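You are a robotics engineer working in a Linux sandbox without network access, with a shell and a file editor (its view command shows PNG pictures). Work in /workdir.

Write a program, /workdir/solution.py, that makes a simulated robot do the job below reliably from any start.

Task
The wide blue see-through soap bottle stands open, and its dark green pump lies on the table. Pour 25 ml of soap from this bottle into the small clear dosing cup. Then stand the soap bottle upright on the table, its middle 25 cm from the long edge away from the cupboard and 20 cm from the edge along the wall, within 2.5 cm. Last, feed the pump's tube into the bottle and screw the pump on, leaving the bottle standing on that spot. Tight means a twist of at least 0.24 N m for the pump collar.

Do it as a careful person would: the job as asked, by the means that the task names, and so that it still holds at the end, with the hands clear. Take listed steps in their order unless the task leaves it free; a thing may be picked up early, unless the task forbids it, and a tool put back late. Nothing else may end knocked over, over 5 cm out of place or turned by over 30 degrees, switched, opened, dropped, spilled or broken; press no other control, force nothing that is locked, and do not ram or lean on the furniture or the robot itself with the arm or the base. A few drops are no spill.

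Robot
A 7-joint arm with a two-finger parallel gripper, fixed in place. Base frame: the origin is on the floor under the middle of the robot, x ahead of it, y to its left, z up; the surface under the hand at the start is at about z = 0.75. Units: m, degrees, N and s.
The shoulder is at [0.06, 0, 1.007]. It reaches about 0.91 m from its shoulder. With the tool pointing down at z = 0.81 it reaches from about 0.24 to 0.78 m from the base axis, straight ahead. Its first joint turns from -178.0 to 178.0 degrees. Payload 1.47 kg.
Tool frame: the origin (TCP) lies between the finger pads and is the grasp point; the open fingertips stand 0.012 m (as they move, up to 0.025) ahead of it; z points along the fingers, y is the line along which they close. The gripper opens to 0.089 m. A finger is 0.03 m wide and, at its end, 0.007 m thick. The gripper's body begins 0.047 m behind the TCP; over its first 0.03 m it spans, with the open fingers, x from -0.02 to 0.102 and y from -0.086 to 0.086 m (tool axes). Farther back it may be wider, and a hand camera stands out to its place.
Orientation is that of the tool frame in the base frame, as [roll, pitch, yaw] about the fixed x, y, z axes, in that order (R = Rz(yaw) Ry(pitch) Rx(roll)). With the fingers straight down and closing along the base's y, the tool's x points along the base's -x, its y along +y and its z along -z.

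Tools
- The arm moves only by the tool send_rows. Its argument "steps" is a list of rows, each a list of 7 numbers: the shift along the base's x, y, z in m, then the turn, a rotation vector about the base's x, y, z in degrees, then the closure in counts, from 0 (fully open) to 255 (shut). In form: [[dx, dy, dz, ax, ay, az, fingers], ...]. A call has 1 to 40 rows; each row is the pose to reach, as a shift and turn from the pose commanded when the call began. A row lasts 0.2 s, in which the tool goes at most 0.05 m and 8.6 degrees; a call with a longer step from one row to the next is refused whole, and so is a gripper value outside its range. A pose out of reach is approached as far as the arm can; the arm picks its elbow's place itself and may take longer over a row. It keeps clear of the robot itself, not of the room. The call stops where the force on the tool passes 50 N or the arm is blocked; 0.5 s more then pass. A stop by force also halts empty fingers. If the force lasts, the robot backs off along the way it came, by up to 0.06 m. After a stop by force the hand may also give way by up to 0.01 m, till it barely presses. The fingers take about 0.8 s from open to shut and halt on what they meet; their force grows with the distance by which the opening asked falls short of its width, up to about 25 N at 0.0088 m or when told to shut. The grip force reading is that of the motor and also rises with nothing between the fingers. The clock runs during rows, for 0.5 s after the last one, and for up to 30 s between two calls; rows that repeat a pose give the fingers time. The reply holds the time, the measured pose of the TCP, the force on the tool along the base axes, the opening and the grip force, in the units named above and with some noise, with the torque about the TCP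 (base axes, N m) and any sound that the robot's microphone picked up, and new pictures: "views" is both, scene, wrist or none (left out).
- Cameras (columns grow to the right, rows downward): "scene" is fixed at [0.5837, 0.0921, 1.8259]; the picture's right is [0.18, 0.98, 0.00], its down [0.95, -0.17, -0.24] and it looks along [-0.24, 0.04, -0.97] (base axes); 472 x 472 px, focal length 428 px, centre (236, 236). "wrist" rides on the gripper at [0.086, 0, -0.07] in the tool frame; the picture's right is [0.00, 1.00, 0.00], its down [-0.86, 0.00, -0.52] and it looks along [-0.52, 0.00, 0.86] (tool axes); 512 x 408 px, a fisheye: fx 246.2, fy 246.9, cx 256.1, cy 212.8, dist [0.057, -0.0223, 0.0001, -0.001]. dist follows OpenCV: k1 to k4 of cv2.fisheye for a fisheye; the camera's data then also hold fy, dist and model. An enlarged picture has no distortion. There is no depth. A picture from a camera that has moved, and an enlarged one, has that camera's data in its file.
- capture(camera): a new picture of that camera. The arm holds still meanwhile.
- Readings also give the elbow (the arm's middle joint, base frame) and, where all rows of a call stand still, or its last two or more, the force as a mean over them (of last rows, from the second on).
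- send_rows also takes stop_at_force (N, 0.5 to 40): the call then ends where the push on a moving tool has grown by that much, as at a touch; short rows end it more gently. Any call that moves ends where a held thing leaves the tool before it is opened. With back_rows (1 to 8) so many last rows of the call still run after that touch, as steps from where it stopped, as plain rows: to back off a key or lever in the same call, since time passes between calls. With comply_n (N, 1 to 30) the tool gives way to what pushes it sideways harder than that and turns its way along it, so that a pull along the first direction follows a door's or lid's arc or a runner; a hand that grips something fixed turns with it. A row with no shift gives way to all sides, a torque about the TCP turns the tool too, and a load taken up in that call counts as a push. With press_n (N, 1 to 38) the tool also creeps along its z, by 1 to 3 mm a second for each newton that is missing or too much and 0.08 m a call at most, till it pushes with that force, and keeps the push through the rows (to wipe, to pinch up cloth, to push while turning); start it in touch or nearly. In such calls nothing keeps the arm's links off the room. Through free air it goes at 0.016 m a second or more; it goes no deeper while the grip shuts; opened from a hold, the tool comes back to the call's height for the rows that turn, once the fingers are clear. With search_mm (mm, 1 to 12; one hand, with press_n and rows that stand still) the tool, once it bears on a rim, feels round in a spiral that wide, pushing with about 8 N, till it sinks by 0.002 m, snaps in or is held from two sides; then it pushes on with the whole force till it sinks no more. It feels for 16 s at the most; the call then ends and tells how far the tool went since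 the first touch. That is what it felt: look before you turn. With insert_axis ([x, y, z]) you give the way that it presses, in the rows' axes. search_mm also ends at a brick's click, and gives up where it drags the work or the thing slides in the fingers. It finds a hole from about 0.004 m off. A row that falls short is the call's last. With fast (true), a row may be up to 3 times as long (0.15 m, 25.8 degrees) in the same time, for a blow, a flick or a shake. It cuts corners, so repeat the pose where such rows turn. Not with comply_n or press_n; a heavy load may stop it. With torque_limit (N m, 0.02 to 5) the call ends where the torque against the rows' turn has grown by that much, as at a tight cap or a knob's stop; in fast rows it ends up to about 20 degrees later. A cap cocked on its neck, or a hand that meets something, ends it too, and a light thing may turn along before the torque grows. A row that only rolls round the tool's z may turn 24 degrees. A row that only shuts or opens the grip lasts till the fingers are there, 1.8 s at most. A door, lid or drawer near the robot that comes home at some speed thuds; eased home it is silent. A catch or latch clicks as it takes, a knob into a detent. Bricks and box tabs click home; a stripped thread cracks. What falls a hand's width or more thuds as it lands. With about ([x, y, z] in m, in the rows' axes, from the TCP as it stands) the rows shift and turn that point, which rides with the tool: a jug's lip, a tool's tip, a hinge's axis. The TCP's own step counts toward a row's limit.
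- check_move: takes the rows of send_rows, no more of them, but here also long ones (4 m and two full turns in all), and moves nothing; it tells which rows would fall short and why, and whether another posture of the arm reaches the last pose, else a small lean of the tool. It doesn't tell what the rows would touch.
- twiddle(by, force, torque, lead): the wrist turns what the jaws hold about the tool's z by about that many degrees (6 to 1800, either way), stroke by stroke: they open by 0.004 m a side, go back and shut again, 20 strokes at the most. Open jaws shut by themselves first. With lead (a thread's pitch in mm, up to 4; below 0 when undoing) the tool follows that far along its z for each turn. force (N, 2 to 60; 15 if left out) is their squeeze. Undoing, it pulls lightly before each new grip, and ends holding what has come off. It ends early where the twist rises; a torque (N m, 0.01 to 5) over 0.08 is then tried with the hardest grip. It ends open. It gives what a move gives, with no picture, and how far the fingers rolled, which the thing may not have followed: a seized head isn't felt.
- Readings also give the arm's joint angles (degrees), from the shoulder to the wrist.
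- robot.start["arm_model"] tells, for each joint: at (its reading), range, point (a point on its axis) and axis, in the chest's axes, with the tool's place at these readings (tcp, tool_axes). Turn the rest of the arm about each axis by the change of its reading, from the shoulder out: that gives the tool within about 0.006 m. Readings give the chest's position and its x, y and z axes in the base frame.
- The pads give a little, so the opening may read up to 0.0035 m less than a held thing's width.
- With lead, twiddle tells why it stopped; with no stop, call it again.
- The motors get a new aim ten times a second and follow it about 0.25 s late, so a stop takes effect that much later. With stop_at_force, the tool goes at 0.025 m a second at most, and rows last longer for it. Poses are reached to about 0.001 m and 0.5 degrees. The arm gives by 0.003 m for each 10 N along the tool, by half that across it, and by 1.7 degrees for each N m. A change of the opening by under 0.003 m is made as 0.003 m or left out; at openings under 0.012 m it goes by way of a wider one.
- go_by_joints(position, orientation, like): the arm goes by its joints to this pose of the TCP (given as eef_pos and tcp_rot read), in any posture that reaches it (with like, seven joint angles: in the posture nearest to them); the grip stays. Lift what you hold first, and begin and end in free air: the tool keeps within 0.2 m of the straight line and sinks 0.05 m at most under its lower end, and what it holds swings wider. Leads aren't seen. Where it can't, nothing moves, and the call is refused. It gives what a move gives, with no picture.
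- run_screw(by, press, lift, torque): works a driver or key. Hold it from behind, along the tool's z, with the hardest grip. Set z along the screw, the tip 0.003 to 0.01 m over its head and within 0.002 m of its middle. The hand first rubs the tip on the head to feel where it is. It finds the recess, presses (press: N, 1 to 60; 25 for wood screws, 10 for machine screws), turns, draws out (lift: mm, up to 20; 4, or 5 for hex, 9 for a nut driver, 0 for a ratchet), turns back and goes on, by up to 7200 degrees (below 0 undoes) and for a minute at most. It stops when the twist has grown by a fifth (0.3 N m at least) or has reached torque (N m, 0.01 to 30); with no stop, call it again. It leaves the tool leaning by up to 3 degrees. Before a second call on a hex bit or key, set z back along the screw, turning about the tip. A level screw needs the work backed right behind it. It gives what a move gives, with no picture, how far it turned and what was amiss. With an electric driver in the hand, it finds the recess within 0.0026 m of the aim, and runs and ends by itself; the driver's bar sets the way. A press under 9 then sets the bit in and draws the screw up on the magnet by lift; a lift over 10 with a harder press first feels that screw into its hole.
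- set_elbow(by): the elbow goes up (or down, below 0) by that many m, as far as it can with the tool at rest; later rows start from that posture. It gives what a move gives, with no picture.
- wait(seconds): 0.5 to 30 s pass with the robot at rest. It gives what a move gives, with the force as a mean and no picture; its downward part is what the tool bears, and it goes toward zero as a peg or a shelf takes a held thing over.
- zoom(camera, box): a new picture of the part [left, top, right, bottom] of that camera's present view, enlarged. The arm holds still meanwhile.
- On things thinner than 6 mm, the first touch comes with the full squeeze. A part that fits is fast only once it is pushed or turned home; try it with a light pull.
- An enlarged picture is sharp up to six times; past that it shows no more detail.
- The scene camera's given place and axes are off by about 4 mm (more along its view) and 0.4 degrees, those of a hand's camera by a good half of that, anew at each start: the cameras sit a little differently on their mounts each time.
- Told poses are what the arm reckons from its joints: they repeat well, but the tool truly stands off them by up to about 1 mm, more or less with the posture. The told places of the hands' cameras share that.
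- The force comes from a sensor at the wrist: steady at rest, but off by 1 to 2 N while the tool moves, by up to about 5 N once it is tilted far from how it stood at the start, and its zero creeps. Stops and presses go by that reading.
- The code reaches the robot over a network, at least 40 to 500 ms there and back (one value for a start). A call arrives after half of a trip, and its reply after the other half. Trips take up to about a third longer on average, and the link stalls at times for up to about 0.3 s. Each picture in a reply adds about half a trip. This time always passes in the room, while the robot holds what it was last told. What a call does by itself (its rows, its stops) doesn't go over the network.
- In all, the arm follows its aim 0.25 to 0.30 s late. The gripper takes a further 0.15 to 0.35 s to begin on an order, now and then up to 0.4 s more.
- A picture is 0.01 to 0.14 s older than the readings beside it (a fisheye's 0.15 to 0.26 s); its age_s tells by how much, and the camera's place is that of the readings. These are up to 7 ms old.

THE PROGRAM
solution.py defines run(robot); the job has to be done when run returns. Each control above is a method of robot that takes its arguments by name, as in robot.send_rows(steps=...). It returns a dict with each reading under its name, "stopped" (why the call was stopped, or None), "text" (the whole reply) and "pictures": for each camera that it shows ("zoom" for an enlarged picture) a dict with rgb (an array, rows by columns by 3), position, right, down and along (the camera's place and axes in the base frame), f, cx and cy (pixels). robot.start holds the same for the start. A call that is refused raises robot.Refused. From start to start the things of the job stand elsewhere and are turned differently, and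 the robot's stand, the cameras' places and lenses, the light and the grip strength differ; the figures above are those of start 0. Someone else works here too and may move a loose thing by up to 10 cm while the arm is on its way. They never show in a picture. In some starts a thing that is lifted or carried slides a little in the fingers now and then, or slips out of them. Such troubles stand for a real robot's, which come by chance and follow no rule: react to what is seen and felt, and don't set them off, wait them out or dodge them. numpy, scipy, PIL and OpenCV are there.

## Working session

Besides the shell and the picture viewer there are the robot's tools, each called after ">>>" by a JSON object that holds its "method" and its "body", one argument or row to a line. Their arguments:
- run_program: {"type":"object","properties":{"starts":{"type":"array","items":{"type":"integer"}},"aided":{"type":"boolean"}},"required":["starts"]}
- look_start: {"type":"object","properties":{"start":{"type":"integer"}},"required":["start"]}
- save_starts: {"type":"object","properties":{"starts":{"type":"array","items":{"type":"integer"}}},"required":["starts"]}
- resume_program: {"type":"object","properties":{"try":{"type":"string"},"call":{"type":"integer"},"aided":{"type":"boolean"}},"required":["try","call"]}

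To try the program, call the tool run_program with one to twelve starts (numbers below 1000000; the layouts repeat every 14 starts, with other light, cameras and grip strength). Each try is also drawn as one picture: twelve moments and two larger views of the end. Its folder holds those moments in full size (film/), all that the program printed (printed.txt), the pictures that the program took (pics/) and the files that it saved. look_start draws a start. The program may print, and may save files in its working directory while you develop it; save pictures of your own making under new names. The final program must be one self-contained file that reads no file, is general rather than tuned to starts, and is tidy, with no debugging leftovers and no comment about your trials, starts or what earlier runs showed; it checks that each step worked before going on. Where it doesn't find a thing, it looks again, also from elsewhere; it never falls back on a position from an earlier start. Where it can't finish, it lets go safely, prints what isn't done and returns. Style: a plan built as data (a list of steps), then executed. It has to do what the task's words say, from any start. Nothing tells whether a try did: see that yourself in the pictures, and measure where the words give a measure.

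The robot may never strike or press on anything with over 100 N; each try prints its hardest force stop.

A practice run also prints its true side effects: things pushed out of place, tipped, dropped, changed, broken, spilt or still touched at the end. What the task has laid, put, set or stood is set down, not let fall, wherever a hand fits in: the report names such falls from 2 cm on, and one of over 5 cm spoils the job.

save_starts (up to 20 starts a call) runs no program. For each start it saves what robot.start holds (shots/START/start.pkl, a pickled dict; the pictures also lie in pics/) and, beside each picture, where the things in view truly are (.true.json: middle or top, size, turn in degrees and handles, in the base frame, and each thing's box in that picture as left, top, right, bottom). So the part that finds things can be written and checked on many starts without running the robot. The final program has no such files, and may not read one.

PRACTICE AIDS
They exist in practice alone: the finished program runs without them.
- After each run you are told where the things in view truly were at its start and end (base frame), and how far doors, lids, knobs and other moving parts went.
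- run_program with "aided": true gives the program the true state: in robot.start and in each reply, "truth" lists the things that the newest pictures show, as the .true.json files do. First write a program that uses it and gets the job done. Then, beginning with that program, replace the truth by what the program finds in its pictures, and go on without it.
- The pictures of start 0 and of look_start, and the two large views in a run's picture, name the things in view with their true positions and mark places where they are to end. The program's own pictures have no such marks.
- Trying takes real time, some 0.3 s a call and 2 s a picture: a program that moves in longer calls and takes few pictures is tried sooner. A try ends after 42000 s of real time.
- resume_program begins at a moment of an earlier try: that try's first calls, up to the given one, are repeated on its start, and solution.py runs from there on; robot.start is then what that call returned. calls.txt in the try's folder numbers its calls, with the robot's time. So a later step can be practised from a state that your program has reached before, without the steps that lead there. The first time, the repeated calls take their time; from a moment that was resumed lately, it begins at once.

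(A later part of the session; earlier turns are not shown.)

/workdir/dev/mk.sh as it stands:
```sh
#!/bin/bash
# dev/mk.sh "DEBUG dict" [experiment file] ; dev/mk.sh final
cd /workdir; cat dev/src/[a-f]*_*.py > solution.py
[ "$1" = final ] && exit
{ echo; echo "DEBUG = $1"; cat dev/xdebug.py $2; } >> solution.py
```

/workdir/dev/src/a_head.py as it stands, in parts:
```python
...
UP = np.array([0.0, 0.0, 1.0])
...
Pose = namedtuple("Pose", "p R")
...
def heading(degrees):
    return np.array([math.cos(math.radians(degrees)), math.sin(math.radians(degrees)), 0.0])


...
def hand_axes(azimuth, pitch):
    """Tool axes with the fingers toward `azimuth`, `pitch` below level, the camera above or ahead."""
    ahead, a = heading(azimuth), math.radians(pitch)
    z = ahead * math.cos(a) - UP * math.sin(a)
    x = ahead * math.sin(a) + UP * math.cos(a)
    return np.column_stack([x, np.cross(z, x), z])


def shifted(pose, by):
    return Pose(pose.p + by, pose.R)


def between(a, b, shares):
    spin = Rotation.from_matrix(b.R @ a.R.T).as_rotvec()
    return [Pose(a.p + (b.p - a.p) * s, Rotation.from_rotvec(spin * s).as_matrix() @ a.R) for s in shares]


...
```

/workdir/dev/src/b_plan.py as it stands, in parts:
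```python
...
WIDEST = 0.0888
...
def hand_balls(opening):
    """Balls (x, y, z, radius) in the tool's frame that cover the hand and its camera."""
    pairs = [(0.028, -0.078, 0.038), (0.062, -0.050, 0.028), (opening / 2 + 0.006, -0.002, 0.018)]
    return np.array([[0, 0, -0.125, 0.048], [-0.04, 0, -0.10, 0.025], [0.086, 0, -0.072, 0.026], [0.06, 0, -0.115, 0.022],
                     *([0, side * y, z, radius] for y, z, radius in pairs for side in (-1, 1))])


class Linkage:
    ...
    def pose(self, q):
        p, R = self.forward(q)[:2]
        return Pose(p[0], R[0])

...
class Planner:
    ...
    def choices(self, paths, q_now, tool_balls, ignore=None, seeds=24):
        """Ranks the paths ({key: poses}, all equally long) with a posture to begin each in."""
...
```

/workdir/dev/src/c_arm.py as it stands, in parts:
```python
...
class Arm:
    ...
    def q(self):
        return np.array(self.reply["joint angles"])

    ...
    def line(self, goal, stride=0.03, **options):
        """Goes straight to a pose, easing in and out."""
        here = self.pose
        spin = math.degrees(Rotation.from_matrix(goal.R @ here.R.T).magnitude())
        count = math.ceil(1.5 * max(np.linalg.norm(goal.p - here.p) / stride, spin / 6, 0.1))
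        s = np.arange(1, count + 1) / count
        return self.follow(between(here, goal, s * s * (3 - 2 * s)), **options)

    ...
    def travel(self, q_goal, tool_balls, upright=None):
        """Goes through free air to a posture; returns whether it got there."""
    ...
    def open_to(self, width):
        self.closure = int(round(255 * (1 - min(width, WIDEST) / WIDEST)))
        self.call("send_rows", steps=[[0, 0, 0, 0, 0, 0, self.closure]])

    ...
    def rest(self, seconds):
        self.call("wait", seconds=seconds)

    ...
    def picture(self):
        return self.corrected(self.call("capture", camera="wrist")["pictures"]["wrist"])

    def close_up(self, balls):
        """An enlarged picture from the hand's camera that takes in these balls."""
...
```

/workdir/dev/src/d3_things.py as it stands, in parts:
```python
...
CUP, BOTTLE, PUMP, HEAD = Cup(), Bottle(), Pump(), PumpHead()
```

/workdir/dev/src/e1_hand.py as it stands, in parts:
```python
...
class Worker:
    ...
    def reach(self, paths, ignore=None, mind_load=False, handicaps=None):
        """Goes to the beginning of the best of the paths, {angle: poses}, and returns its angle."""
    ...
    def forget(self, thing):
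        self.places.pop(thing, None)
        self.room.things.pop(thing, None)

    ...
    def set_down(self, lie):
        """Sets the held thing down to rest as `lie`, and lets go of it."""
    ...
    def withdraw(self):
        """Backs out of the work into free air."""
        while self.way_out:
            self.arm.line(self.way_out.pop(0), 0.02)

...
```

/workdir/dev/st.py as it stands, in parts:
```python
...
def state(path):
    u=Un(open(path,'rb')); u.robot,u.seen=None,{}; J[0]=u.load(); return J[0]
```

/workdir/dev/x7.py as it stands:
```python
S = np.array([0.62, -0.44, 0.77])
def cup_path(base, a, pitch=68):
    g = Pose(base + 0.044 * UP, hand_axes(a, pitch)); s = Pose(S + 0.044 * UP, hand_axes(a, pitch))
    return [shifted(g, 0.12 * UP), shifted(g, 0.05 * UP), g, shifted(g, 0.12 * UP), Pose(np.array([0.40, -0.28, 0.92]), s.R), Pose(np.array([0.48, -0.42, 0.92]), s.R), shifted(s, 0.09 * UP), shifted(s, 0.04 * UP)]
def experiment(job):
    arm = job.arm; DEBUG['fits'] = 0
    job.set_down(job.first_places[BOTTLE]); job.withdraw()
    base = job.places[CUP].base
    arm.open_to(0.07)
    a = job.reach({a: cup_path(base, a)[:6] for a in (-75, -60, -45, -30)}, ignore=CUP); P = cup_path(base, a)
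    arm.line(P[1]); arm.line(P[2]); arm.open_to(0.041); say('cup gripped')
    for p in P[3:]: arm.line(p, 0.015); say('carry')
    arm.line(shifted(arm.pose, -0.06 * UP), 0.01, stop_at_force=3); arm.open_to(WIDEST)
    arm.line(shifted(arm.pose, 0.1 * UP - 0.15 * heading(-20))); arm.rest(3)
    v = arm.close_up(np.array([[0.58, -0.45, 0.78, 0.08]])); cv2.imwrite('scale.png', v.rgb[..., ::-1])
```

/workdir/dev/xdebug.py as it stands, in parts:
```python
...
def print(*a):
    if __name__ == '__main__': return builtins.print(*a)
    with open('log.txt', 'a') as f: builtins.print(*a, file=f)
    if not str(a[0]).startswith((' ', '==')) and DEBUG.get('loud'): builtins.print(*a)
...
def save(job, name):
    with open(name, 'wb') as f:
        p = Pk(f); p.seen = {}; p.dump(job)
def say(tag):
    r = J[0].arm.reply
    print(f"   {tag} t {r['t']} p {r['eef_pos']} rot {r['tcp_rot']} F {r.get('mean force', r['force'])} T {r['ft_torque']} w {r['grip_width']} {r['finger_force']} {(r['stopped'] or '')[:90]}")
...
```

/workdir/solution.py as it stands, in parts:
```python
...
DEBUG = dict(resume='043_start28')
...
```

```bash
cd /workdir && cat dev/src/d1_fit.py dev/src/d2_survey.py dev/src/d3_things.py
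```

```text
# ---------------------------------------------------------------- fitting outlines to pictures

class Shape:
    """A turned shape. Its points are (place along the axis, radius), given in millimetres.

    `solids` are convex profiles; `rings` are circles that show all round, `bands` only in front.
    """

    def __init__(self, solids, rings=(), bands=(), spacing=3.0):
        sides = []
        circles = [(*ring, 1, 0, -1, 0) for ring in rings] + [(*band, 0, 1, 0, 0) for band in bands]
        for profile in map(np.array, solids):
            steps = np.diff(profile, axis=0)
            normals = unit(steps[:, ::-1] * [-1, 1])
            circles += np.hstack([profile[1:-1], normals[:-1], normals[1:]]).tolist()
            for first, step in zip(profile, steps):
                count = math.ceil(step[0] / spacing)
                sides += [(*(first + step * (i + 0.5) / count) / 1000, -step[1] / step[0], hand)
                          for i in range(count) for hand in (-1, 1)]
        self.sides = np.reshape(sides, (-1, 4)).T
        self.circles = np.reshape([(s / 1000, r / 1000, angle, *normals) for s, r, *normals in circles
                                   for angle in np.linspace(-np.pi, np.pi, int(6.3 * r / spacing) + 8, endpoint=False)], (-1, 7)).T

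    def outline(self, base, axis, eye):
        """Points of the outline seen from `eye`, the directions across it, and which of them show."""
        base, axis = np.broadcast_arrays(np.atleast_2d(base)[:, None], np.atleast_2d(axis)[:, None])
        height = ((eye - base) * axis).sum(axis=-1)
        toward = eye - base - height[..., None] * axis
        away = np.linalg.norm(toward, axis=-1) + 1e-9
        toward = toward / away[..., None]
        aside = np.cross(axis, toward)

        def around(angle):
            return np.cos(angle)[..., None] * toward + np.sin(angle)[..., None] * aside

        s, r, slope, hand = self.sides
        cosine = (r + slope * (s - height)) / away
        out = around(hand * np.arccos(np.clip(cosine, -1, 1)))
        sides = base + s[:, None] * axis + r[:, None] * out, out + slope[:, None] * axis, np.abs(cosine) < 1
        s, r, angle, *normals = self.circles
        points = base + s[:, None] * axis + r[:, None] * around(angle)
        before, after = (ns * (height - s) + nr * (away * np.cos(angle) - r) > 0 for ns, nr in (normals[:2], normals[2:]))
        circles = points, np.cross(points - eye, around(angle + np.pi / 2)), before != after
        return joined(sides, circles)


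def joined(*outlines):
    return tuple(np.concatenate(parts, axis=1) for parts in zip(*outlines))


class Edges:
    """The edges of a picture, with their direction as a doubled angle."""

    def __init__(self, view):
        self.view = view
        smooth = cv2.GaussianBlur(np.log(view.rgb + 15), (0, 0), 0.9)
        gx, gy = cv2.Sobel(smooth, -1, 1, 0), cv2.Sobel(smooth, -1, 0, 1)
        strength = (gx * gx + gy * gy).sum(axis=2)
        level = strength / 2 + cv2.GaussianBlur(strength, (0, 0), 1.5) / 2 + 8 * np.median(strength)
        self.field = np.dstack([(gx * gx - gy * gy).sum(axis=2), 2 * (gx * gy).sum(axis=2)]) / level[..., None]

    def support(self, field, points, across, shows):
        """How well each outline lies along edges, from -1 to 1."""
        points, values = points[shows], np.full(shows.shape, np.nan)
        uv = self.view.pixels(points)
        du, dv = unit(self.view.pixels(points + 1e-4 * unit(across[shows] + 1e-12)) - uv + 1e-12).T
        edge = self.view.sample(field, uv)
        values[shows] = edge[:, 0] * (du * du - dv * dv) + 2 * edge[:, 1] * du * dv
        return np.nansum(values, axis=1) / np.maximum(np.isfinite(values).sum(axis=1), 1 + shows.sum(axis=1) / 2)

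    def fit(self, outline, reach, pixels):
        """The numbers within `reach` of zero whose outline lies best on the edges, and how well.

        `outline` takes rows of numbers; `pixels` is how far the outline may be off at first.
        """
        random, reach = np.random.default_rng(0), np.array(reach, float)
        rows = reach * random.uniform(-1, 1, (1500, len(reach))) * np.linspace(0, 20, 1500).clip(0, 1)[:, None]
        for blur in np.geomspace(max(pixels / 10, 2.0), 0.6, 3 + 3 * np.count_nonzero(reach)):
            scores = self.support(cv2.GaussianBlur(self.field, (0, 0), blur), *outline(rows))
            best = rows[np.argsort(-scores)[:24]]
            spread = (best[random.integers(24, size=300)] - best[random.integers(24, size=300)]) * random.uniform(0.1, 0.9, (300, 1))
            jitter = random.normal(0, 1, spread.shape) * reach * blur / pixels / 3
            rows = np.vstack([best, np.clip(best[random.integers(12, size=300)] + spread + jitter, -reach, reach)])
        return best[0], float(scores.max())

    def find(self, thing, guess, reach, frame=Pose(np.zeros(3), np.eye(3))):
        """How a thing lies within `reach` (as for `varied`, in the frame's axes) of a guess, and how well that fits."""
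        eye, local = self.view.position, in_tool(guess, frame)
        pixels = self.view.focal[0] * max(reach[:3]) / np.linalg.norm(guess.base - eye)
        change, score = self.fit(lambda rows: thing.outline(in_room(varied(local, rows), frame), eye), reach, pixels)
        return in_room(varied(local, change), frame), score

    def table_edge(self, edge, near):
        """A table's edge (outward normal, offset) made exact about a place, and how well it fits."""
        outward = np.r_[edge[0], 0]
        middle = on_table(near) + outward * (edge[1] - edge[0] @ near)
        along, steps = np.cross(UP, outward), np.linspace(-0.18, 0.18, 120)

        def outline(rows):
            points = middle + steps[:, None] * along + (rows[:, :1] + rows[:, 1:] * steps)[..., None] * outward
            return points, np.broadcast_to(outward, points.shape), np.ones(points.shape[:2], bool)

        (shift, slant), score = self.fit(outline, [0.025, 0.1], 15)
        normal = unit(outward - slant * along)
        return (normal[:2], normal @ (middle + shift * outward)), score


# ---------------------------------------------------------------- the table and what stands on it

def beyond(edges, X):
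    """How far the points X lie outside the table's edges."""
    return np.max([X[..., :2] @ normal - offset for normal, offset in edges], axis=0)


def oddness(view, hand_full):
    """How unlike the table's wood each pixel is: about 0 for wood, 1 for grey, NaN if it tells nothing."""
    red, green, blue = np.moveaxis(np.log(cv2.GaussianBlur(view.rgb, (0, 0), 1.0) + 4), -1, 0)
    tint = np.dstack([red - green, red - blue])
    if view.bend is not None:
        x, y, z = np.moveaxis(view.rays() @ view.axes.T, -1, 0)
        fingers = (y > 0.12 * z) & (np.abs(x) > 0.28 * z) & (np.abs(x) < 1.9 * y + 0.3 * z)
        tint[fingers | (y > (0.0 if hand_full else 0.5) * z) | (z < 0.55)] = np.nan
    on_top = view.sample(tint, view.pixels(Room.grid(0.02)[10:36, 25:58])).reshape(-1, 2)
    less_green, less_blue = np.moveaxis(np.nanpercentile(on_top, 60, axis=0) - tint, -1, 0)
    pale = (less_green / 0.2 + less_blue / 0.42) / 2
    return np.maximum(pale, np.abs(less_blue - 2.0 * less_green) / 0.22).astype(np.float32)


class Survey:
    """What a set of pictures tells of the table. `edges` are its near edge and the one at the wall."""

    def __init__(self, views, edges=None, hand_full=False):
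        self.views = [(view, oddness(view, hand_full)) for view in views]
        self.edges = edges or [self.edge([-1, 0], [(0.5, y) for y in np.arange(-0.1, 0.45, 0.01)]),
                               self.edge([0, 1], [(x, 0.2) for x in np.arange(0.33, 0.8, 0.01)])]
        for view, odd in self.views:
            odd[beyond(self.edges, view.on_table()) > -0.008] = np.nan

    def readings(self, X):
        """Oddness at the points X, one row for each picture."""
        return np.array([view.sample(odd, view.pixels(X)) for view, odd in self.views])

    def edge(self, outward, starts):
        """The edge that is met going outward from these places, as outward normal and offset."""
        outward, steps = np.array(outward, float), np.arange(0.0, 0.7, 0.002)
        lines = np.array(starts)[:, None] + steps[:, None] * outward
        odd = np.ma.median(np.ma.masked_invalid(self.readings(np.insert(lines, 2, TABLE_Z, axis=-1))), axis=0).filled(1.2)
        last = np.argmax(np.cumsum(np.clip(0.7 - odd, -0.25, 0.5), axis=1), axis=1)
        points = lines[np.arange(len(lines)), last] + 0.001 * outward
        normals = np.array([turn(UP, a)[:2, :2] @ outward for a in np.arange(-25, 25, 0.25)])
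        offsets = normals @ points.T
        misses = np.abs(offsets - np.median(offsets, axis=1, keepdims=True))
        best = np.minimum(misses, 0.008).mean(axis=1).argmin()
        if np.mean(misses[best] < 0.008) < 0.5:
            raise Trouble("an edge of the table does not show")
        return normals[best], np.median(offsets[best])

    def heights(self):
        """How high something may stand on each cell of the room's grid."""
        grid, votes = Room.grid(Room.CELL), []
        for level in (np.arange(15) + 0.5) * Room.CELL:
            odd = self.readings(grid + level * UP)
            seen_through = np.nansum(np.clip((0.6 - odd) / 0.3, 0, 1), axis=0)
            votes.append(np.where(np.isfinite(odd).any(axis=0), np.maximum(1 - seen_through, -0.5), 0.001))
        heights = np.argmax(np.cumsum([0 * votes[0], *votes], axis=0), axis=0) * Room.CELL
        return np.where(beyond(self.edges, grid) < -0.035, heights, 0.0)

    def candidates(self, thing, near=None):
        """The ways in which the thing most likely rests on the table, best first."""
        cell = 0.005
        grid, layers = Room.grid(cell), {}
        for height in set(thing.marks[:, 2]):
            odd = np.clip(self.readings(grid + height * UP), 0, 1)
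            layers[height] = (np.nansum(odd, axis=0) + 0.1) / (np.isfinite(odd).sum(axis=0) + 0.3)
        scores = []
        for angle in thing.headings:
            shifts = np.rint(thing.marks[:, :2] @ turn(UP, -angle)[:2, :2] / cell).astype(int)
            scores.append(sum(weight * np.roll(layers[height], -shift, (0, 1)) for shift, (*_, height, weight) in zip(shifts, thing.marks)))
        score, which = np.max(scores, axis=0), np.argmax(scores, axis=0)
        allowed = beyond(self.edges, grid) < -0.01
        if near is not None:
            allowed &= np.linalg.norm(grid[..., :2] - near[:2], axis=-1) < 0.16
        peaks = map(tuple, np.argwhere(allowed & (score == ndimage.maximum_filter(score, 11))))
        return [thing.resting(grid[peak], thing.headings[which[peak]]) for peak in sorted(peaks, key=lambda peak: -score[peak])[:4]]


# ---------------------------------------------------------------- the things of the job

def ring(radius, height):
    return [(*(radius * heading(a)[:2]), height) for a in range(0, 360, 45)]


def marks(inside, outside):
    """Weighted points, from millimetres, that lie in a thing on the table or just outside it."""
    return np.array([(*np.divide(point, 1000), sign / len(points))
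                     for points, sign in ((inside, 1), (outside, -1)) for point in points])


class Thing:
    """A turned thing: `shape` to know it by, `girth` as balls (place on its axis, radius) that cover it."""

    headings = [0]
    base_height, slope = 0.0, 90.0                              # how it rests on the table
    play = (0.015, 0.015, 0.004, 0, 0, 0, 0)                    # how far a guess of its place may be off
    FINE_PLAY = (0.005, 0.0005, 0.005, 0.3, 10, 0.3, 0)         # between the fingers, after a first fit
    good_fit = 0.38

    def settled(self, lie):
        return lie

    def outline(self, lie, eye):
        return self.shape.outline(lie.base, lie.axis, eye)

    def balls(self, lie):
        return np.array([(*(lie.base + along * lie.axis), radius) for along, radius in self.girth])

    def is_loose(self, grip):
        """Whether it lies in the fingers so far from how it should that it has to be taken anew."""
        lie = self.resting((0, 0))
        best = in_tool(lie, self.grasp(lie, min(self.grasps, key=self.grasps.get)))
        return np.linalg.norm(grip.base - best.base) > self.loose_at[0] or angle_between(grip.axis, best.axis) > self.loose_at[1]

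    def resting(self, xy, angle=0):
        side = heading(angle - 90)
        return Lie(on_table(xy, self.base_height), turn(side, self.slope) @ heading(angle), side)


class Cup(Thing):
    """Measured from its foot."""

    name = "dosing cup"
    shape = Shape([[(1, 18.3), (47, 24.15)]], rings=[(48, 24.45), (1, 18.05)], spacing=2.0)
    girth = [(0.012, 0.022), (0.036, 0.028)]
    marks = marks(ring(11, 5) + ring(17, 45), ring(36, 5) + ring(36, 45) + ring(12, 110))
    play, good_fit = (0.015, 0.015, 0.013, 0, 0, 0, 0), 0.32
    LEVELS, MILLILITRES = [0.001, 0.0092, 0.0172, 0.0244, 0.0313, 0.0376, 0.048], [0, 10, 20, 30, 40, 50, 68]

    def content(self, lie, view):
        """Millilitres of soap, by how high its yellow stands on the far wall."""
        height, angle = np.meshgrid(np.arange(0, 0.046, 0.0001), np.radians(np.r_[-50:-12, 13:51]), indexing="ij")
        away = unit((lie.base - view.position) * [1, 1, 0])
        out = np.cos(angle)[..., None] * away + np.sin(angle)[..., None] * np.cross(UP, away)
        wall = lie.base + height[..., None] * UP + (0.01765 + 0.127 * height)[..., None] * out
        red, green, blue = np.moveaxis(np.log(view.sample(view.rgb, view.pixels(wall), 0.0) + 4), -1, 0)
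        yellow = np.median(green - blue - 1.1 * (red - green), axis=1)
        wet = np.nonzero(yellow > np.median(yellow[-40:]) + 0.16)[0]
        return float(np.interp(height[wet[-1], 0] + 0.00018, self.LEVELS, self.MILLILITRES)) if len(wet) else 0.0


class Bottle(Thing):
    """Measured from its mouth, with its axis pointing out of it."""

    name = "soap bottle"
    shape = Shape([[(-133.8, 0), (-133.8, 29.1), (-127.8, 32.55), (-43, 32.55), (-37, 31.9), (-30.8, 29.4), (-24.9, 24.6), (-20.7, 17.4)],
                   [(-44, 31.45), (-43, 31.45), (-37.3, 30.8), (-31.4, 28.4), (-25.8, 23.9), (-21.8, 17.1)]],
                  rings=[(0, 11.3), (0, 9.1)] * 2)
    girth = [(-0.108, 0.04), (-0.075, 0.036), (-0.048, 0.035), (-0.01, 0.016)]
    marks = marks(ring(20, 50) + ring(22, 90) + ring(5, 120), ring(50, 50) + ring(48, 90) + ring(40, 120))
    base_height = 0.134
    good_fit = 0.3
    PLAY_ON_TABLE = (0.005, 0.005, 0, 0, 0, 0, 0)
    width, opening = 0.062, WIDEST
    play_in_hand, loose_at = (0.035, 0.004, 0.035, 2, 25, 2, 0), (0.018, 20)
    PITCH = 35
    grasps = dict.fromkeys(range(-180, 180, 15), 0)             # azimuth: handicap

    def grasp(self, lie, azimuth):
        R = hand_axes(azimuth, self.PITCH)
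        return Pose(lie.base - 0.056 * UP - 0.004 * R[:, 2], R)

    def way_in(self, grasp):
        back = -heading(bearing(grasp.R[:, 2]))
        return [shifted(grasp, by) for by in (0.085 * back + 0.09 * UP, 0.085 * back + 0.02 * UP, 0.04 * back, 0)]


class Pump(Thing):
    """Measured from the top of its collar toward the tip of its tube, which bends to its `side`."""

    name = "pump"
    STEM = [[(-32.9, 7.6), (-22.5, 7.6)], [(-18.5, 4.75), (-16.8, 4.75)], [(-15, 3.8), (-9, 3.8)]]
    shape = Shape(STEM + [[(-7.4, 4), (-7.4, 8.25), (-2, 8.25)], [(1, 11), (1, 13.5), (21.6, 13.5), (21.6, 6)],
                          [(24, 5.5), (31.8, 5.5)], [(31.8, 5.5), (35.4, 3.6)], [(35.4, 3.6), (42.6, 3.6)], [(42.6, 3.6), (46.1, 2.2)]],
                  bands=[(21.6, 13.5), (1, 13.5), (-7.4, 8.25), (-21.5, 7.6), (-32.9, 7.6)], spacing=1.5)
    JOINTS = np.array([(46, 0), (81, 0), (106, 1.1), (125.9, 4.2)]) / 1000      # of the tube, along and across
    TUBE = [Shape([[(0, 2.12), (35, 2.12)]]), Shape([[(0, 2.12), (25, 2.12)]]),
            Shape([[(0, 2.12), (20.1, 2.12)]], bands=[(20.1, 2.12)] * 5)]
    girth = [(-0.026, 0.02), (0.012, 0.018), (0.045, 0.012), (0.07, 0.012), (0.095, 0.012), (0.118, 0.012)]
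    marks = marks([(s, 0, 13) for s in (-28, -5, 5, 15, 30)] + [(10, -8, 13), (10, 8, 13)] + [(s, 0, 22) for s in range(45, 120, 18)],
                  [(s, w, 13) for s in (-10, 15, 45, 75, 105) for w in (-25, 25)] + [(-55, 0, 13)])
    headings = range(0, 360, 5)
    base_height, slope = 0.013, 6.6
    width, opening = 0.0274, 0.05
    play = (0.015, 0.015, 0.005, 5, 5, 10, 180)
    play_in_hand, loose_at = (0.014, 0.004, 0.014, 4, 20, 4, 0), (0.01, 20)
    grasps = {45: 0, 55: 3, 75: 12, 95: 12, 115: 12}            # pitch: handicap

    def settled(self, lie):
        level = unit(np.cross(UP, lie.axis))
        return lie._replace(side=math.copysign(1, level @ lie.side) * level)

    def outline(self, lie, eye):
        joints = [lie.base + along * lie.axis + across * lie.side for along, across in self.JOINTS]
        tube = [shape.outline(a, unit(b - a), eye) for shape, a, b in zip(self.TUBE, joints, joints[1:])]
        return joined(super().outline(lie, eye), *tube)

    def grasp(self, lie, pitch):
        return Pose(on_table(lie.base + 0.004 * lie.axis, 0.0295), hand_axes(bearing(lie.axis), pitch))

    def way_in(self, grasp):
        return [shifted(grasp, -back * grasp.R[:, 2]) for back in (0.14, 0.05, 0.02, 0)]


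class PumpHead(Thing):
    """What shows of the pump when it sits on the bottle; its nozzle points to its `side`."""

    name = "pump's head"
    shape = Shape([[(-40, 6), (-38.5, 8.7), (-36, 9.4), (-33.5, 8.4)], [(1, 13.5), (21.6, 13.5)]] + Pump.STEM,
                  bands=[(21.6, 13.5), (1, 13.5)], spacing=1.5)
    NOZZLE = Shape([[(10, 7.0), (15, 5.4)], [(15, 5.4), (21, 4.1)], [(21, 4.1), (35, 2.9)]], spacing=1.5)
    girth = [(-0.03, 0.038), (0.012, 0.018)]
    play, good_fit = (0.012, 0.012, 0.008, 0, 0, 0, 180), 0.42
    SEATED, RESTING = 0.0025, 0.007                             # heights of its base over the bottle's mouth

    def outline(self, lie, eye):
        nozzle = self.NOZZLE.outline(lie.base - 0.036 * lie.axis, unit(lie.side + 0.18 * lie.axis), eye)
        return joined(super().outline(lie, eye), nozzle)


CUP, BOTTLE, PUMP, HEAD = Cup(), Bottle(), Pump(), PumpHead()
```

```bash
cd /workdir && sed -i 's/cup_path(base, a)\[:6\]/cup_path(base, a)[:4]/' dev/x7.py && dev/mk.sh "dict(resume='043_start28')" dev/x7.py && ls runs/043_start28 | head -30 && grep -n "wait" runs/043_start28/calls.txt | head -30
```

```text
calls.txt
film
film.png
keep_001.pkl
keep_002.pkl
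keep_003.pkl
keep_004.pkl
keep_005.pkl
keep_006.pkl
keep_007.pkl
keep_008.pkl
keep_009.pkl
keep_010.pkl
keep_011.pkl
log.txt
pics
printed.txt
solution.py
state_101.7.pkl
state_198.6.pkl
state_294.7.pkl
56:56 101.7 s wait
72:72 131.5 s wait
76:76 138.5 s wait
80:80 145.3 s wait
84:84 152.5 s wait
88:88 159.4 s wait
92:92 166.5 s wait
96:96 173.3 s wait
110:110 188.6 s wait
112:112 193.0 s wait
116:116 198.6 s wait
160:160 294.7 s wait
```

>>> {"method": "resume_program", "body": {
  "try": "043_start28",
  "call": 116
}}

```text
start 28: the program ran to its end; ended at 263 s after 28 calls; force stops 0; side effects: dosing cup tipped; spilled 13 ml or g; dosing cup was pushed out of place; something was spilt; picture: runs/046_start28/film.png
truly, at the start (base frame, m): soap pump bottle middle [0.389, 0.142, 0.817], turned 77.0 degrees; dosing cup middle [0.328, -0.102, 0.774], turned 143.0 degrees; table top top [0.7, 0.025, 0.75], turned 0.0 degrees; white spray button middle [0.556, 0.496, 0.859], slid to -0.0 (shut 0.0, open 0.005); spray hood middle [0.556, 0.496, 0.856], turned -25.0 degrees; spray top middle [0.556, 0.496, 0.803], turned -25.0 degrees; blue spray button middle [0.617, 0.486, 0.874], slid to -0.0 (shut 0.0, open 0.005); spray top middle [0.617, 0.486, 0.811], turned 20.0 degrees; slim spray bottle middle [0.556, 0.496, 0.795], turned -25.0 degrees; tall spray bottle middle [0.617, 0.486, 0.803], turned 20.0 degrees
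truly, at the end (base frame, m): soap pump bottle middle [0.39, 0.142, 0.817], turned 63.0 degrees; dosing cup middle [0.48, -0.433, 0.772], turned 102.0 degrees; table top top [0.7, 0.025, 0.75], turned 0.0 degrees; bottle cap middle [0.6, -0.28, 0.831], turned -85.0 degrees; kitchen scale tare button middle [0.554, -0.515, 0.769], slid to -0.0 (shut 0.0, open 0.002); medium travel bottle middle [0.6, -0.28, 0.793], turned -85.0 degrees; kitchen scale middle [0.64, -0.46, 0.759], turned -90.0 degrees; bottle cap middle [0.69, -0.285, 0.831], turned -95.0 degrees; jar lid middle [0.59, -0.15, 0.779], turned 0.0 degrees; medium travel bottle middle [0.69, -0.285, 0.793], turned -95.0 degrees; travel jar middle [0.59, -0.15, 0.766], turned 0.0 degrees; mixing cup middle [0.785, -0.395, 0.8], turned 0.0 degrees; sponge middle [0.72, -0.15, 0.766]
truly, parts that move: white spray button slides from 0 (shut) to 5 (open) mm: -0 at the start, -0 to -0 on the way, -0 at the end; blue spray button slides from 0 (shut) to 5 (open) mm: -0 at the start, -0 to -0 on the way, -0 at the end; soap pump slides from 0 (shut) to 11 (open) mm: -0 at the start, -0 to -0 on the way, -0 at the end; kitchen scale tare button slides from 0 (shut) to 2 (open) mm: -0 at the start, -0 to -0 on the way, -0 at the end
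[ WARN:0@140.391] global loadsave.cpp:1063 imwrite_ Unsupported depth image for selected encoder is fallbacked to CV_8U.
```

```bash
cd /workdir && cat runs/046_start28/log.txt | cut -c1-220
```

```text
   send_rows{'stop_at_force': 3.5} t 211.3 p [0.3904, 0.1374, 0.8314] rot [179.1, -54.6, 90.8] F [0.4, -0.7, 0.2] T [0.01, 0.11, 0.05] w 0.0625 27.6 stopped in row 9: the force on the tool changed by as much as was asked
   cup gripped t 233.3 p [0.3266, -0.1019, 0.7942] rot [-179.9, -22.1, -75.1] F [0.06, 0.15, 0.51] T [0.02, 0.02, -0.01] w 0.0455 12.6 
   carry t 236.7 p [0.328, -0.1026, 0.9135] rot [-179.9, -22.1, -75.1] F [0.2, 0.0, -0.2] T [0.01, 0.02, -0.04] w 0.0455 13.7 
   carry t 241.6 p [0.3998, -0.2796, 0.9197] rot [180.0, -21.7, -75.1] F [0.0, 0.0, -0.2] T [0.01, 0.0, -0.02] w 0.0455 13.5 
   carry t 245.9 p [0.4796, -0.4194, 0.9201] rot [180.0, -22.1, -75.1] F [0.4, 0.2, 0.0] T [0.01, 0.06, -0.04] w 0.0455 13.1 
   carry t 248.5 p [0.5285, -0.4267, 0.9147] rot [-179.9, -22.1, -74.9] F [0.1, -0.7, -0.2] T [0.1, 0.01, -0.02] w 0.0455 12.3 
   carry t 249.8 p [0.5301, -0.4267, 0.9135] rot [-179.9, -22.3, -74.9] F [0.0, -0.3, 0.1] T [0.08, -0.01, 0.0] w 0.0455 12.8 
```

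View /workdir/runs/046_start28/film.png

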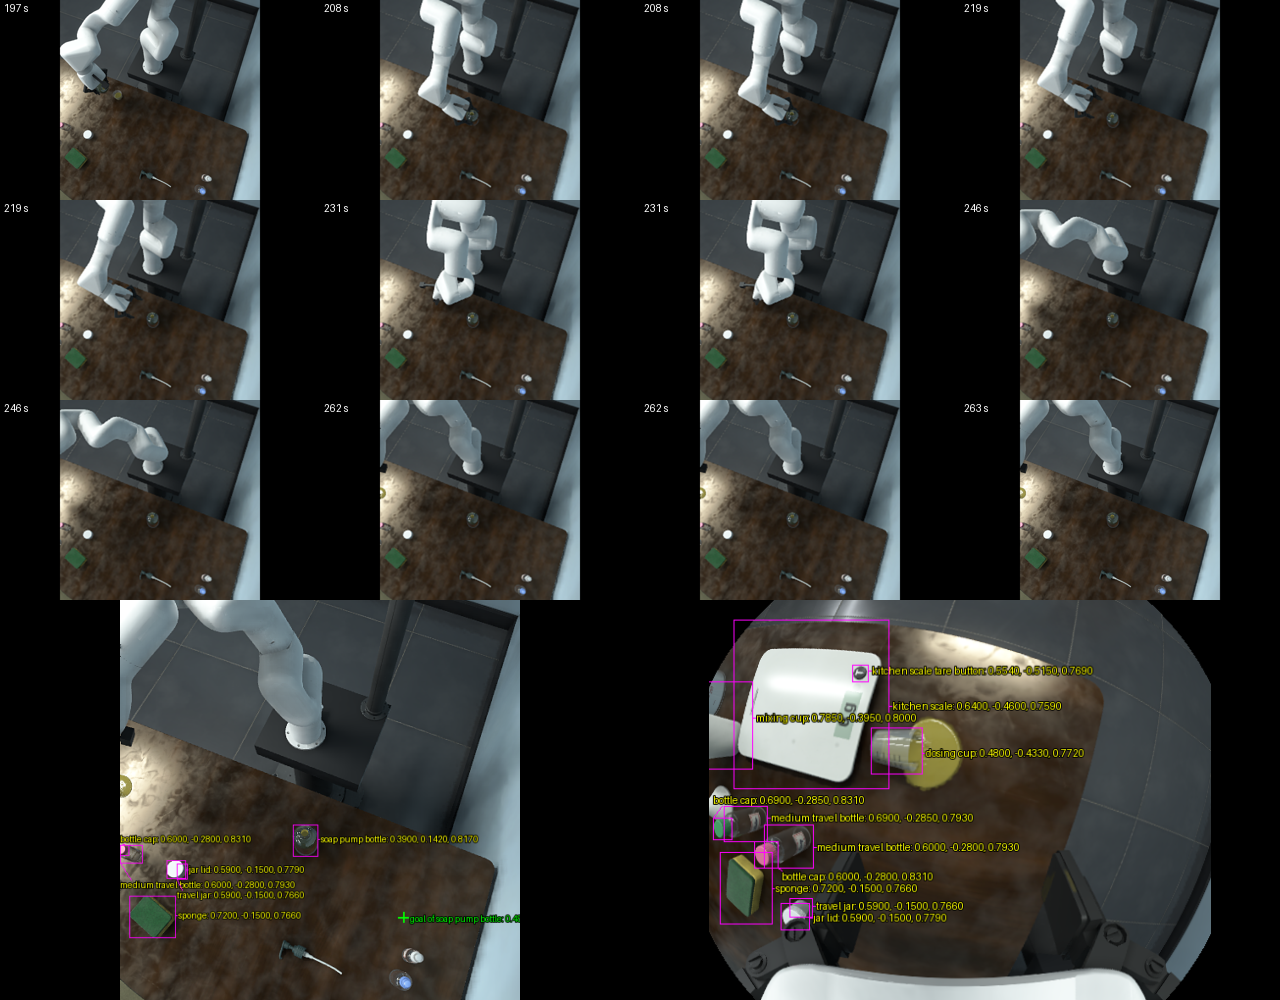

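```bash
cd /workdir && cat dev/st.py; grep -l "after lift" runs/*/log.txt runs/*/printed.txt 2>/dev/null; tail -12 runs/046_start28/calls.txt | cut -c1-200
```

```text
exec(open('/workdir/dev/lib.py').read())
DEBUG={}
exec(open('/workdir/dev/xdebug.py').read())
def state(path):
    u=Un(open(path,'rb')); u.robot,u.seen=None,{}; J[0]=u.load(); return J[0]
runs/022_start26/log.txt
runs/023_start5/log.txt
runs/023_start8/log.txt
133 231.1 s send_rows
134 233.3 s send_rows
135 236.7 s send_rows
136 241.6 s send_rows
137 245.9 s send_rows
138 248.5 s send_rows
139 249.8 s send_rows
140 253.4 s send_rows
141 255.4 s send_rows
142 258.3 s send_rows
143 262.2 s wait
144 262.5 s zoom
```

```bash
cd /workdir && for r in 022_start26 023_start5 023_start8; do echo == $r; grep -n "level\|after lift" runs/$r/log.txt | tail -4 | cut -c1-150; tail -3 runs/$r/printed.txt | cut -c1-300; ls runs/$r | head; done
cat > dev/t3.py <<'E'
exec(open('/workdir/dev/st.py').read())
job=state('/workdir/runs/043_start28/state_198.6.pkl')
job.room.clutter=None; job.room.things={}
base=job.places[CUP].base; S=np.array([0.63,-0.45,0.77])
for pitch in (68,55):
  for a0 in (-90,-75,-60,-45):
    for a1 in (-75,-60,-45,-30,-15):
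        g=Pose(base+0.044*UP,hand_axes(a0,pitch)); s=Pose(S+0.044*UP,hand_axes(a1,pitch))
        P=[shifted(g,0.12*UP),g,*between(shifted(g,0.13*UP),Pose(np.array([0.45,-0.43,0.93]),s.R),[0,.25,.5,.75,1]),Pose(np.array([0.55,-0.45,0.93]),s.R),shifted(s,0.09*UP),s]
        c=job.arm.planner.choices({0:P},job.arm.q,hand_balls(0.05))
        if c: print(pitch,a0,a1,round(c[0].cost,1),c[0].q.round())
E
python3 dev/t3.py
```

```text
== 022_start26
8:      level 7.29 t 244.7 40
9:      level 6.07 t 249.0 80
11:      level 7.90 t 276.8 stood
13:      level 8.51 t 295.1 after lift
calls.txt
film
film.png
log.txt
pics
printed.txt
solution.py
== 023_start5
62:      level 20.9 disc 20.8 hand 52.56 t 205.2 55
63:      level 20.7 disc 21.0 hand 38.06 t 212.7 40
66:      level 22.8 disc 21.9 hand 32.92 t 234.2 stood
68:      level 22.2 disc 21.2 hand 14.89 t 250.3 after lift
pour the dose into the cup: a move did not arrive: the held thing left the tool; the commanded pose is now the measured one
the soap bottle slipped out of the fingers
calls.txt
film
film.png
log.txt
pics
printed.txt
solution.py
== 023_start8
43:      level 29.3 disc 29.2 hand 61.87 t 208.6 55
44:      level 29.8 disc 29.9 hand 46.68 t 217.7 40
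47:      level 29.6 disc 29.6 hand 33.10 t 244.7 stood
49:      level 29.6 disc 29.3 hand 14.69 t 268.9 after lift
pick up the bottle: the soap bottle does not show in the fingers
calls.txt
film
film.png
log.txt
pics
printed.txt
solution.py
68 -90 -75 4.8 [ -4. -37.  -2. 161. -28.  57. 100.]
68 -90 -60 5.2 [  4. -37. -10. 160. -33.  60. 104.]
68 -90 -45 6.6 [ -8. -37.   2. 161. -25.  56.  98.]
68 -90 -30 5.5 [  9. -38. -14. 160. -35.  61. 106.]
68 -90 -15 5.5 [  5. -37. -10. 160. -33.  60. 104.]
68 -75 -75 5.4 [  1. -43.  -9. 165. -33.  55.  88.]
68 -75 -60 5.5 [  2. -43.  -9. 165. -34.  55.  88.]
68 -75 -45 5.7 [  0. -43.  -8. 165. -33.  54.  88.]
68 -75 -15 6.3 [ 25. -48. -30. 163. -49.  66. 101.]
68 -60 -75 6.1 [  3. -49. -15. 168. -37.  52.  74.]
68 -60 -60 6.2 [  6. -50. -17. 168. -39.  53.  75.]
68 -60 -45 8.5 [ -3. -48.  -8. 169. -31.  49.  69.]
68 -60 -30 6.5 [ 11. -51. -22. 167. -44.  56.  79.]
68 -45 -45 6.6 [ -5. -53. -11. 172. -30.  45.  50.]
55 -90 -75 4.5 [  5. -34.  -1. 161. -41.  63. 116.]
55 -90 -60 4.7 [  5. -34.  -2. 161. -41.  63. 117.]
55 -90 -45 5.5 [ 31. -37. -25. 159. -52.  74. 126.]
55 -90 -30 5.3 [ 15. -34. -10. 160. -45.  66. 120.]
55 -90 -15 5.6 [ 26. -36. -21. 160. -50.  71. 124.]
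55 -75 -75 5.4 [  4. -43.  -2. 168. -45.  56. 103.]
55 -75 -60 5.5 [  4. -43.  -2. 168. -45.  56. 103.]
55 -60 -60 8.3 [ 61. -85. -49. 170. -81. 105. 109.]
55 -60 -30 6.8 [ 17. -56. -21. 173. -59.  59.  95.]
```

```bash
cd /workdir && cat > dev/x7.py <<'E'
S = np.array([0.645, -0.46, 0.77])
def experiment(job):
    arm = job.arm; DEBUG['fits'] = 0
    job.set_down(job.first_places[BOTTLE]); job.withdraw()
    base = job.places[CUP].base
    arm.open_to(0.07)
    def cup_path(a):
        g = Pose(base + 0.044 * UP, hand_axes(a, 60))
        return [shifted(g, 0.12 * UP), shifted(g, 0.05 * UP), g, shifted(g, 0.14 * UP)]
    a = job.reach({a: cup_path(a) for a in (-120, -105, -90, -75)}, ignore=CUP); P = cup_path(a)
    arm.line(P[1]); arm.line(P[2]); arm.open_to(0.041); say('cup gripped'); arm.line(P[3], 0.015)
    up = UP @ arm.pose.R; job.forget(CUP); job.room.clutter = None
    paths = {a: [Pose(S + h * UP, hand_axes(a, 60)) for h in (0.19, 0.1, 0.044)] for a in (-60, -45, -30, -15, 0)}
    c = arm.planner.choices(paths, arm.q, hand_balls(0.05))[0]; print('  choice', c)
    print('  travel', arm.travel(c.q, hand_balls(0.05), (up, 12))); say('above')
    arm.line(paths[c.key][1], 0.015); say('down'); print(arm.reply['text'][:600])
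    if np.linalg.norm(arm.pose.p - paths[c.key][1].p) > 0.01: return
    arm.line(shifted(arm.pose, -0.08 * UP), 0.01, stop_at_force=3); arm.open_to(WIDEST)
    arm.line(shifted(arm.pose, 0.1 * UP)); arm.line(shifted(arm.pose, -0.17 * heading(c.key))); arm.rest(3)
    v = arm.close_up(np.array([[0.58, -0.45, 0.78, 0.08]])); cv2.imwrite('scale.png', v.rgb[..., ::-1].astype(np.uint8))
E
dev/mk.sh "dict(resume='043_start28')" dev/x7.py
```

```text
(no output)
```

>>> {"method": "resume_program", "body": {
  "try": "043_start28",
  "call": 116
}}

```text
start 28: the program ran to its end; ended at 265 s after 28 calls; force stops 0; side effects: dosing cup was pushed out of place; picture: runs/047_start28/film.png
truly, at the start (base frame, m): soap pump bottle middle [0.389, 0.142, 0.817], turned 77.0 degrees; dosing cup middle [0.328, -0.102, 0.774], turned 143.0 degrees; table top top [0.7, 0.025, 0.75], turned 0.0 degrees; white spray button middle [0.556, 0.496, 0.859], slid to -0.0 (shut 0.0, open 0.005); spray hood middle [0.556, 0.496, 0.856], turned -25.0 degrees; spray top middle [0.556, 0.496, 0.803], turned -25.0 degrees; blue spray button middle [0.617, 0.486, 0.874], slid to -0.0 (shut 0.0, open 0.005); spray top middle [0.617, 0.486, 0.811], turned 20.0 degrees; slim spray bottle middle [0.556, 0.496, 0.795], turned -25.0 degrees; tall spray bottle middle [0.617, 0.486, 0.803], turned 20.0 degrees
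truly, at the end (base frame, m): soap pump bottle middle [0.39, 0.141, 0.817], turned 63.0 degrees; dosing cup middle [0.645, -0.462, 0.792], turned -158.0 degrees; table top top [0.7, 0.025, 0.75], turned 0.0 degrees; bottle cap middle [0.6, -0.28, 0.831], turned -85.0 degrees; medium travel bottle middle [0.6, -0.28, 0.793], turned -85.0 degrees; bottle cap middle [0.69, -0.285, 0.831], turned -95.0 degrees; medium travel bottle middle [0.69, -0.285, 0.793], turned -95.0 degrees; jar lid middle [0.59, -0.15, 0.779], turned 0.0 degrees; kitchen scale middle [0.64, -0.46, 0.759], turned -90.0 degrees; travel jar middle [0.59, -0.15, 0.766], turned 0.0 degrees; kitchen scale tare button middle [0.554, -0.515, 0.769], slid to -0.0 (shut 0.0, open 0.002); mixing cup middle [0.785, -0.395, 0.8], turned 0.0 degrees; sponge middle [0.72, -0.15, 0.766]; funnel middle [0.795, -0.27, 0.787], turned 110.0 degrees; measuring jug middle [0.9, -0.48, 0.822], turned -90.0 degrees
truly, parts that move: white spray button slides from 0 (shut) to 5 (open) mm: -0 at the start, -0 to -0 on the way, -0 at the end; blue spray button slides from 0 (shut) to 5 (open) mm: -0 at the start, -0 to -0 on the way, -0 at the end; soap pump slides from 0 (shut) to 11 (open) mm: -0 at the start, -0 to -0 on the way, -0 at the end; kitchen scale tare button slides from 0 (shut) to 2 (open) mm: -0 at the start, -0 to -0 on the way, -0 at the end
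```

View /workdir/runs/047_start28/scale.png

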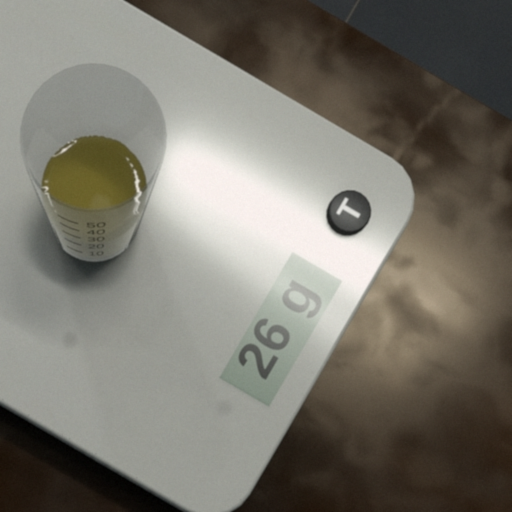

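>>> {"method": "resume_program", "body": {
  "try": "043_start28",
  "call": 56
}}

```text
start 28: the program ran to its end; ended at 162 s after 26 calls; force stops 0; side effects: dosing cup was pushed out of place; picture: runs/048_start28/film.png
truly, at the start (base frame, m): soap pump bottle middle [0.389, 0.142, 0.817], turned 77.0 degrees; dosing cup middle [0.328, -0.102, 0.774], turned 143.0 degrees; table top top [0.7, 0.025, 0.75], turned 0.0 degrees; white spray button middle [0.556, 0.496, 0.859], slid to -0.0 (shut 0.0, open 0.005); spray hood middle [0.556, 0.496, 0.856], turned -25.0 degrees; spray top middle [0.556, 0.496, 0.803], turned -25.0 degrees; blue spray button middle [0.617, 0.486, 0.874], slid to -0.0 (shut 0.0, open 0.005); spray top middle [0.617, 0.486, 0.811], turned 20.0 degrees; slim spray bottle middle [0.556, 0.496, 0.795], turned -25.0 degrees; tall spray bottle middle [0.617, 0.486, 0.803], turned 20.0 degrees
truly, at the end (base frame, m): soap pump bottle middle [0.39, 0.141, 0.817], turned 78.0 degrees; dosing cup middle [0.645, -0.459, 0.792], turned -157.0 degrees; table top top [0.7, 0.025, 0.75], turned 0.0 degrees; bottle cap middle [0.6, -0.28, 0.831], turned -85.0 degrees; medium travel bottle middle [0.6, -0.28, 0.793], turned -85.0 degrees; bottle cap middle [0.69, -0.285, 0.831], turned -95.0 degrees; medium travel bottle middle [0.69, -0.285, 0.793], turned -95.0 degrees; jar lid middle [0.59, -0.15, 0.779], turned 0.0 degrees; travel jar middle [0.59, -0.15, 0.766], turned 0.0 degrees; kitchen scale middle [0.64, -0.46, 0.759], turned -90.0 degrees; kitchen scale tare button middle [0.554, -0.515, 0.769], slid to -0.0 (shut 0.0, open 0.002); mixing cup middle [0.785, -0.395, 0.8], turned 0.0 degrees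; sponge middle [0.72, -0.15, 0.766]; funnel middle [0.795, -0.27, 0.787], turned 110.0 degrees; measuring jug middle [0.9, -0.48, 0.822], turned -90.0 degrees
truly, parts that move: white spray button slides from 0 (shut) to 5 (open) mm: -0 at the start, -0 to -0 on the way, -0 at the end; blue spray button slides from 0 (shut) to 5 (open) mm: -0 at the start, -0 to -0 on the way, -0 at the end; soap pump slides from 0 (shut) to 11 (open) mm: -0 at the start, -0 to -0 on the way, -0 at the end; pump swivel turns from 0 (shut) to 360 (open) degrees: -0 at the start, -0 to -0 on the way, -0 at the end; kitchen scale tare button slides from 0 (shut) to 2 (open) mm: -0 at the start, -0 to -0 on the way, -0 at the end
```

View /workdir/runs/048_start28/scale.png

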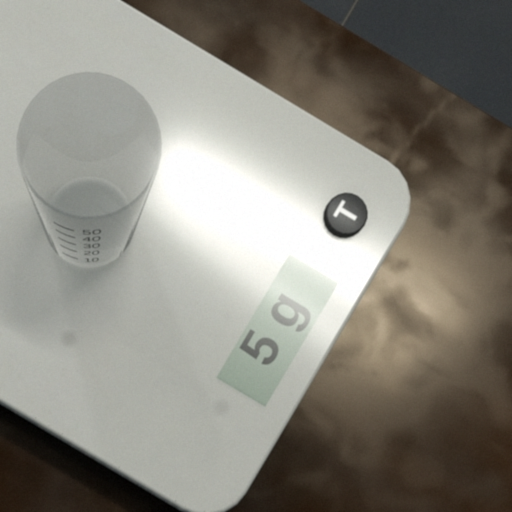

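```bash
cd /workdir && cat > dev/x8.py <<'E'
S = np.array([0.645, -0.46, 0.77])
def weigh(job, pitch, height, name):
    arm = job.arm
    up = UP @ arm.pose.R; job.forget(CUP); job.room.clutter = None
    paths = {a: [Pose(S + h * UP, hand_axes(a, pitch)) for h in (0.22, 0.1, height)] for a in (-30, -15, 0)}
    c = arm.planner.choices(paths, arm.q, hand_balls(0.05))[0]; print('  choice', c)
    print('  travel', arm.travel(c.q, hand_balls(0.05), (up, 15))); say('above')
    arm.line(paths[c.key][1], 0.015); say('down')
    if np.linalg.norm(arm.pose.p - paths[c.key][1].p) > 0.01: return
    arm.line(shifted(arm.pose, -0.09 * UP), 0.01, stop_at_force=3); arm.open_to(WIDEST)
    arm.line(shifted(arm.pose, 0.1 * UP)); arm.line(Pose(arm.pose.p - 0.15 * heading(c.key), hand_axes(c.key, 60))); arm.rest(3)
    v = arm.close_up(np.array([[0.58, -0.45, 0.78, 0.08]])); cv2.imwrite(name, v.rgb[..., ::-1].astype(np.uint8))
def experiment(job):
    arm = job.arm; DEBUG['fits'] = 0
    job.set_down(job.first_places[BOTTLE]); job.withdraw()
    base = job.places[CUP].base
    arm.open_to(0.07)
    def cup_path(a):
        g = Pose(base + 0.042 * UP, hand_axes(a, 35))
        return [shifted(g, 0.12 * UP), shifted(g, 0.05 * UP), g, shifted(g, 0.1 * UP)] + [Pose(g.p + 0.09 * UP + 0.08 * heading(0), hand_axes(a, p)) for p in (60, 85, 110, 135, 155)]
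    a = job.reach({a: cup_path(a) for a in range(-180, 180, 15)}, ignore=CUP); P = cup_path(a)
    arm.line(P[1]); arm.line(P[2]); arm.open_to(0.040); say('cup gripped')
    for p in P[3:]: arm.line(p, 0.015); say('tip')
    arm.rest(25); v = arm.picture(); cv2.imwrite('tipped.png', v.rgb[..., ::-1].astype(np.uint8))
    for p in P[-2:2:-1]: arm.line(p, 0.015)
    weigh(job, 35, 0.042, 'scale.png')
E
dev/mk.sh "dict(resume='043_start28')" dev/x8.py
```

```text
(no output)
```

>>> {"method": "resume_program", "body": {
  "try": "043_start28",
  "call": 116
}}

```text
start 28: the program ran to its end; ended at 305 s after 39 calls; force stops 0; side effects: spilled 20 ml or g; dosing cup was pushed out of place; something was spilt; picture: runs/049_start28/film.png
truly, at the start (base frame, m): soap pump bottle middle [0.389, 0.142, 0.817], turned 77.0 degrees; dosing cup middle [0.328, -0.102, 0.774], turned 143.0 degrees; table top top [0.7, 0.025, 0.75], turned 0.0 degrees; white spray button middle [0.556, 0.496, 0.859], slid to -0.0 (shut 0.0, open 0.005); spray hood middle [0.556, 0.496, 0.856], turned -25.0 degrees; spray top middle [0.556, 0.496, 0.803], turned -25.0 degrees; blue spray button middle [0.617, 0.486, 0.874], slid to -0.0 (shut 0.0, open 0.005); spray top middle [0.617, 0.486, 0.811], turned 20.0 degrees; slim spray bottle middle [0.556, 0.496, 0.795], turned -25.0 degrees; tall spray bottle middle [0.617, 0.486, 0.803], turned 20.0 degrees
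truly, at the end (base frame, m): soap pump bottle middle [0.39, 0.141, 0.817], turned 62.0 degrees; dosing cup middle [0.645, -0.46, 0.792], turned 69.0 degrees; table top top [0.7, 0.025, 0.75], turned 0.0 degrees; kitchen scale tare button middle [0.554, -0.515, 0.769], slid to -0.0 (shut 0.0, open 0.002); kitchen scale middle [0.64, -0.46, 0.759], turned -90.0 degrees; bottle cap middle [0.6, -0.28, 0.831], turned -85.0 degrees; medium travel bottle middle [0.6, -0.28, 0.793], turned -85.0 degrees; bottle cap middle [0.69, -0.285, 0.831], turned -95.0 degrees; medium travel bottle middle [0.69, -0.285, 0.793], turned -95.0 degrees; mixing cup middle [0.785, -0.395, 0.8], turned 0.0 degrees; jar lid middle [0.59, -0.15, 0.779], turned 0.0 degrees; travel jar middle [0.59, -0.15, 0.766], turned 0.0 degrees; funnel middle [0.795, -0.27, 0.787], turned 110.0 degrees; sponge middle [0.72, -0.15, 0.766]; measuring jug middle [0.9, -0.48, 0.822], turned -90.0 degrees
truly, parts that move: white spray button slides from 0 (shut) to 5 (open) mm: -0 at the start, -0 to -0 on the way, -0 at the end; blue spray button slides from 0 (shut) to 5 (open) mm: -0 at the start, -0 to -0 on the way, -0 at the end; soap pump slides from 0 (shut) to 11 (open) mm: -0 at the start, -0 to -0 on the way, -0 at the end; kitchen scale tare button slides from 0 (shut) to 2 (open) mm: -0 at the start, -0 to -0 on the way, -0 at the end
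```

```bash
cd /workdir && python3 -c "
from PIL import Image
a=Image.open('runs/049_start28/tipped.png'); b=Image.open('runs/049_start28/scale.png')
s=Image.new('RGB',(1024,512)); s.paste(a,(0,0)); s.paste(b,(512,0)); s.save('dev/t.png')"
```

```text
(no output)
```

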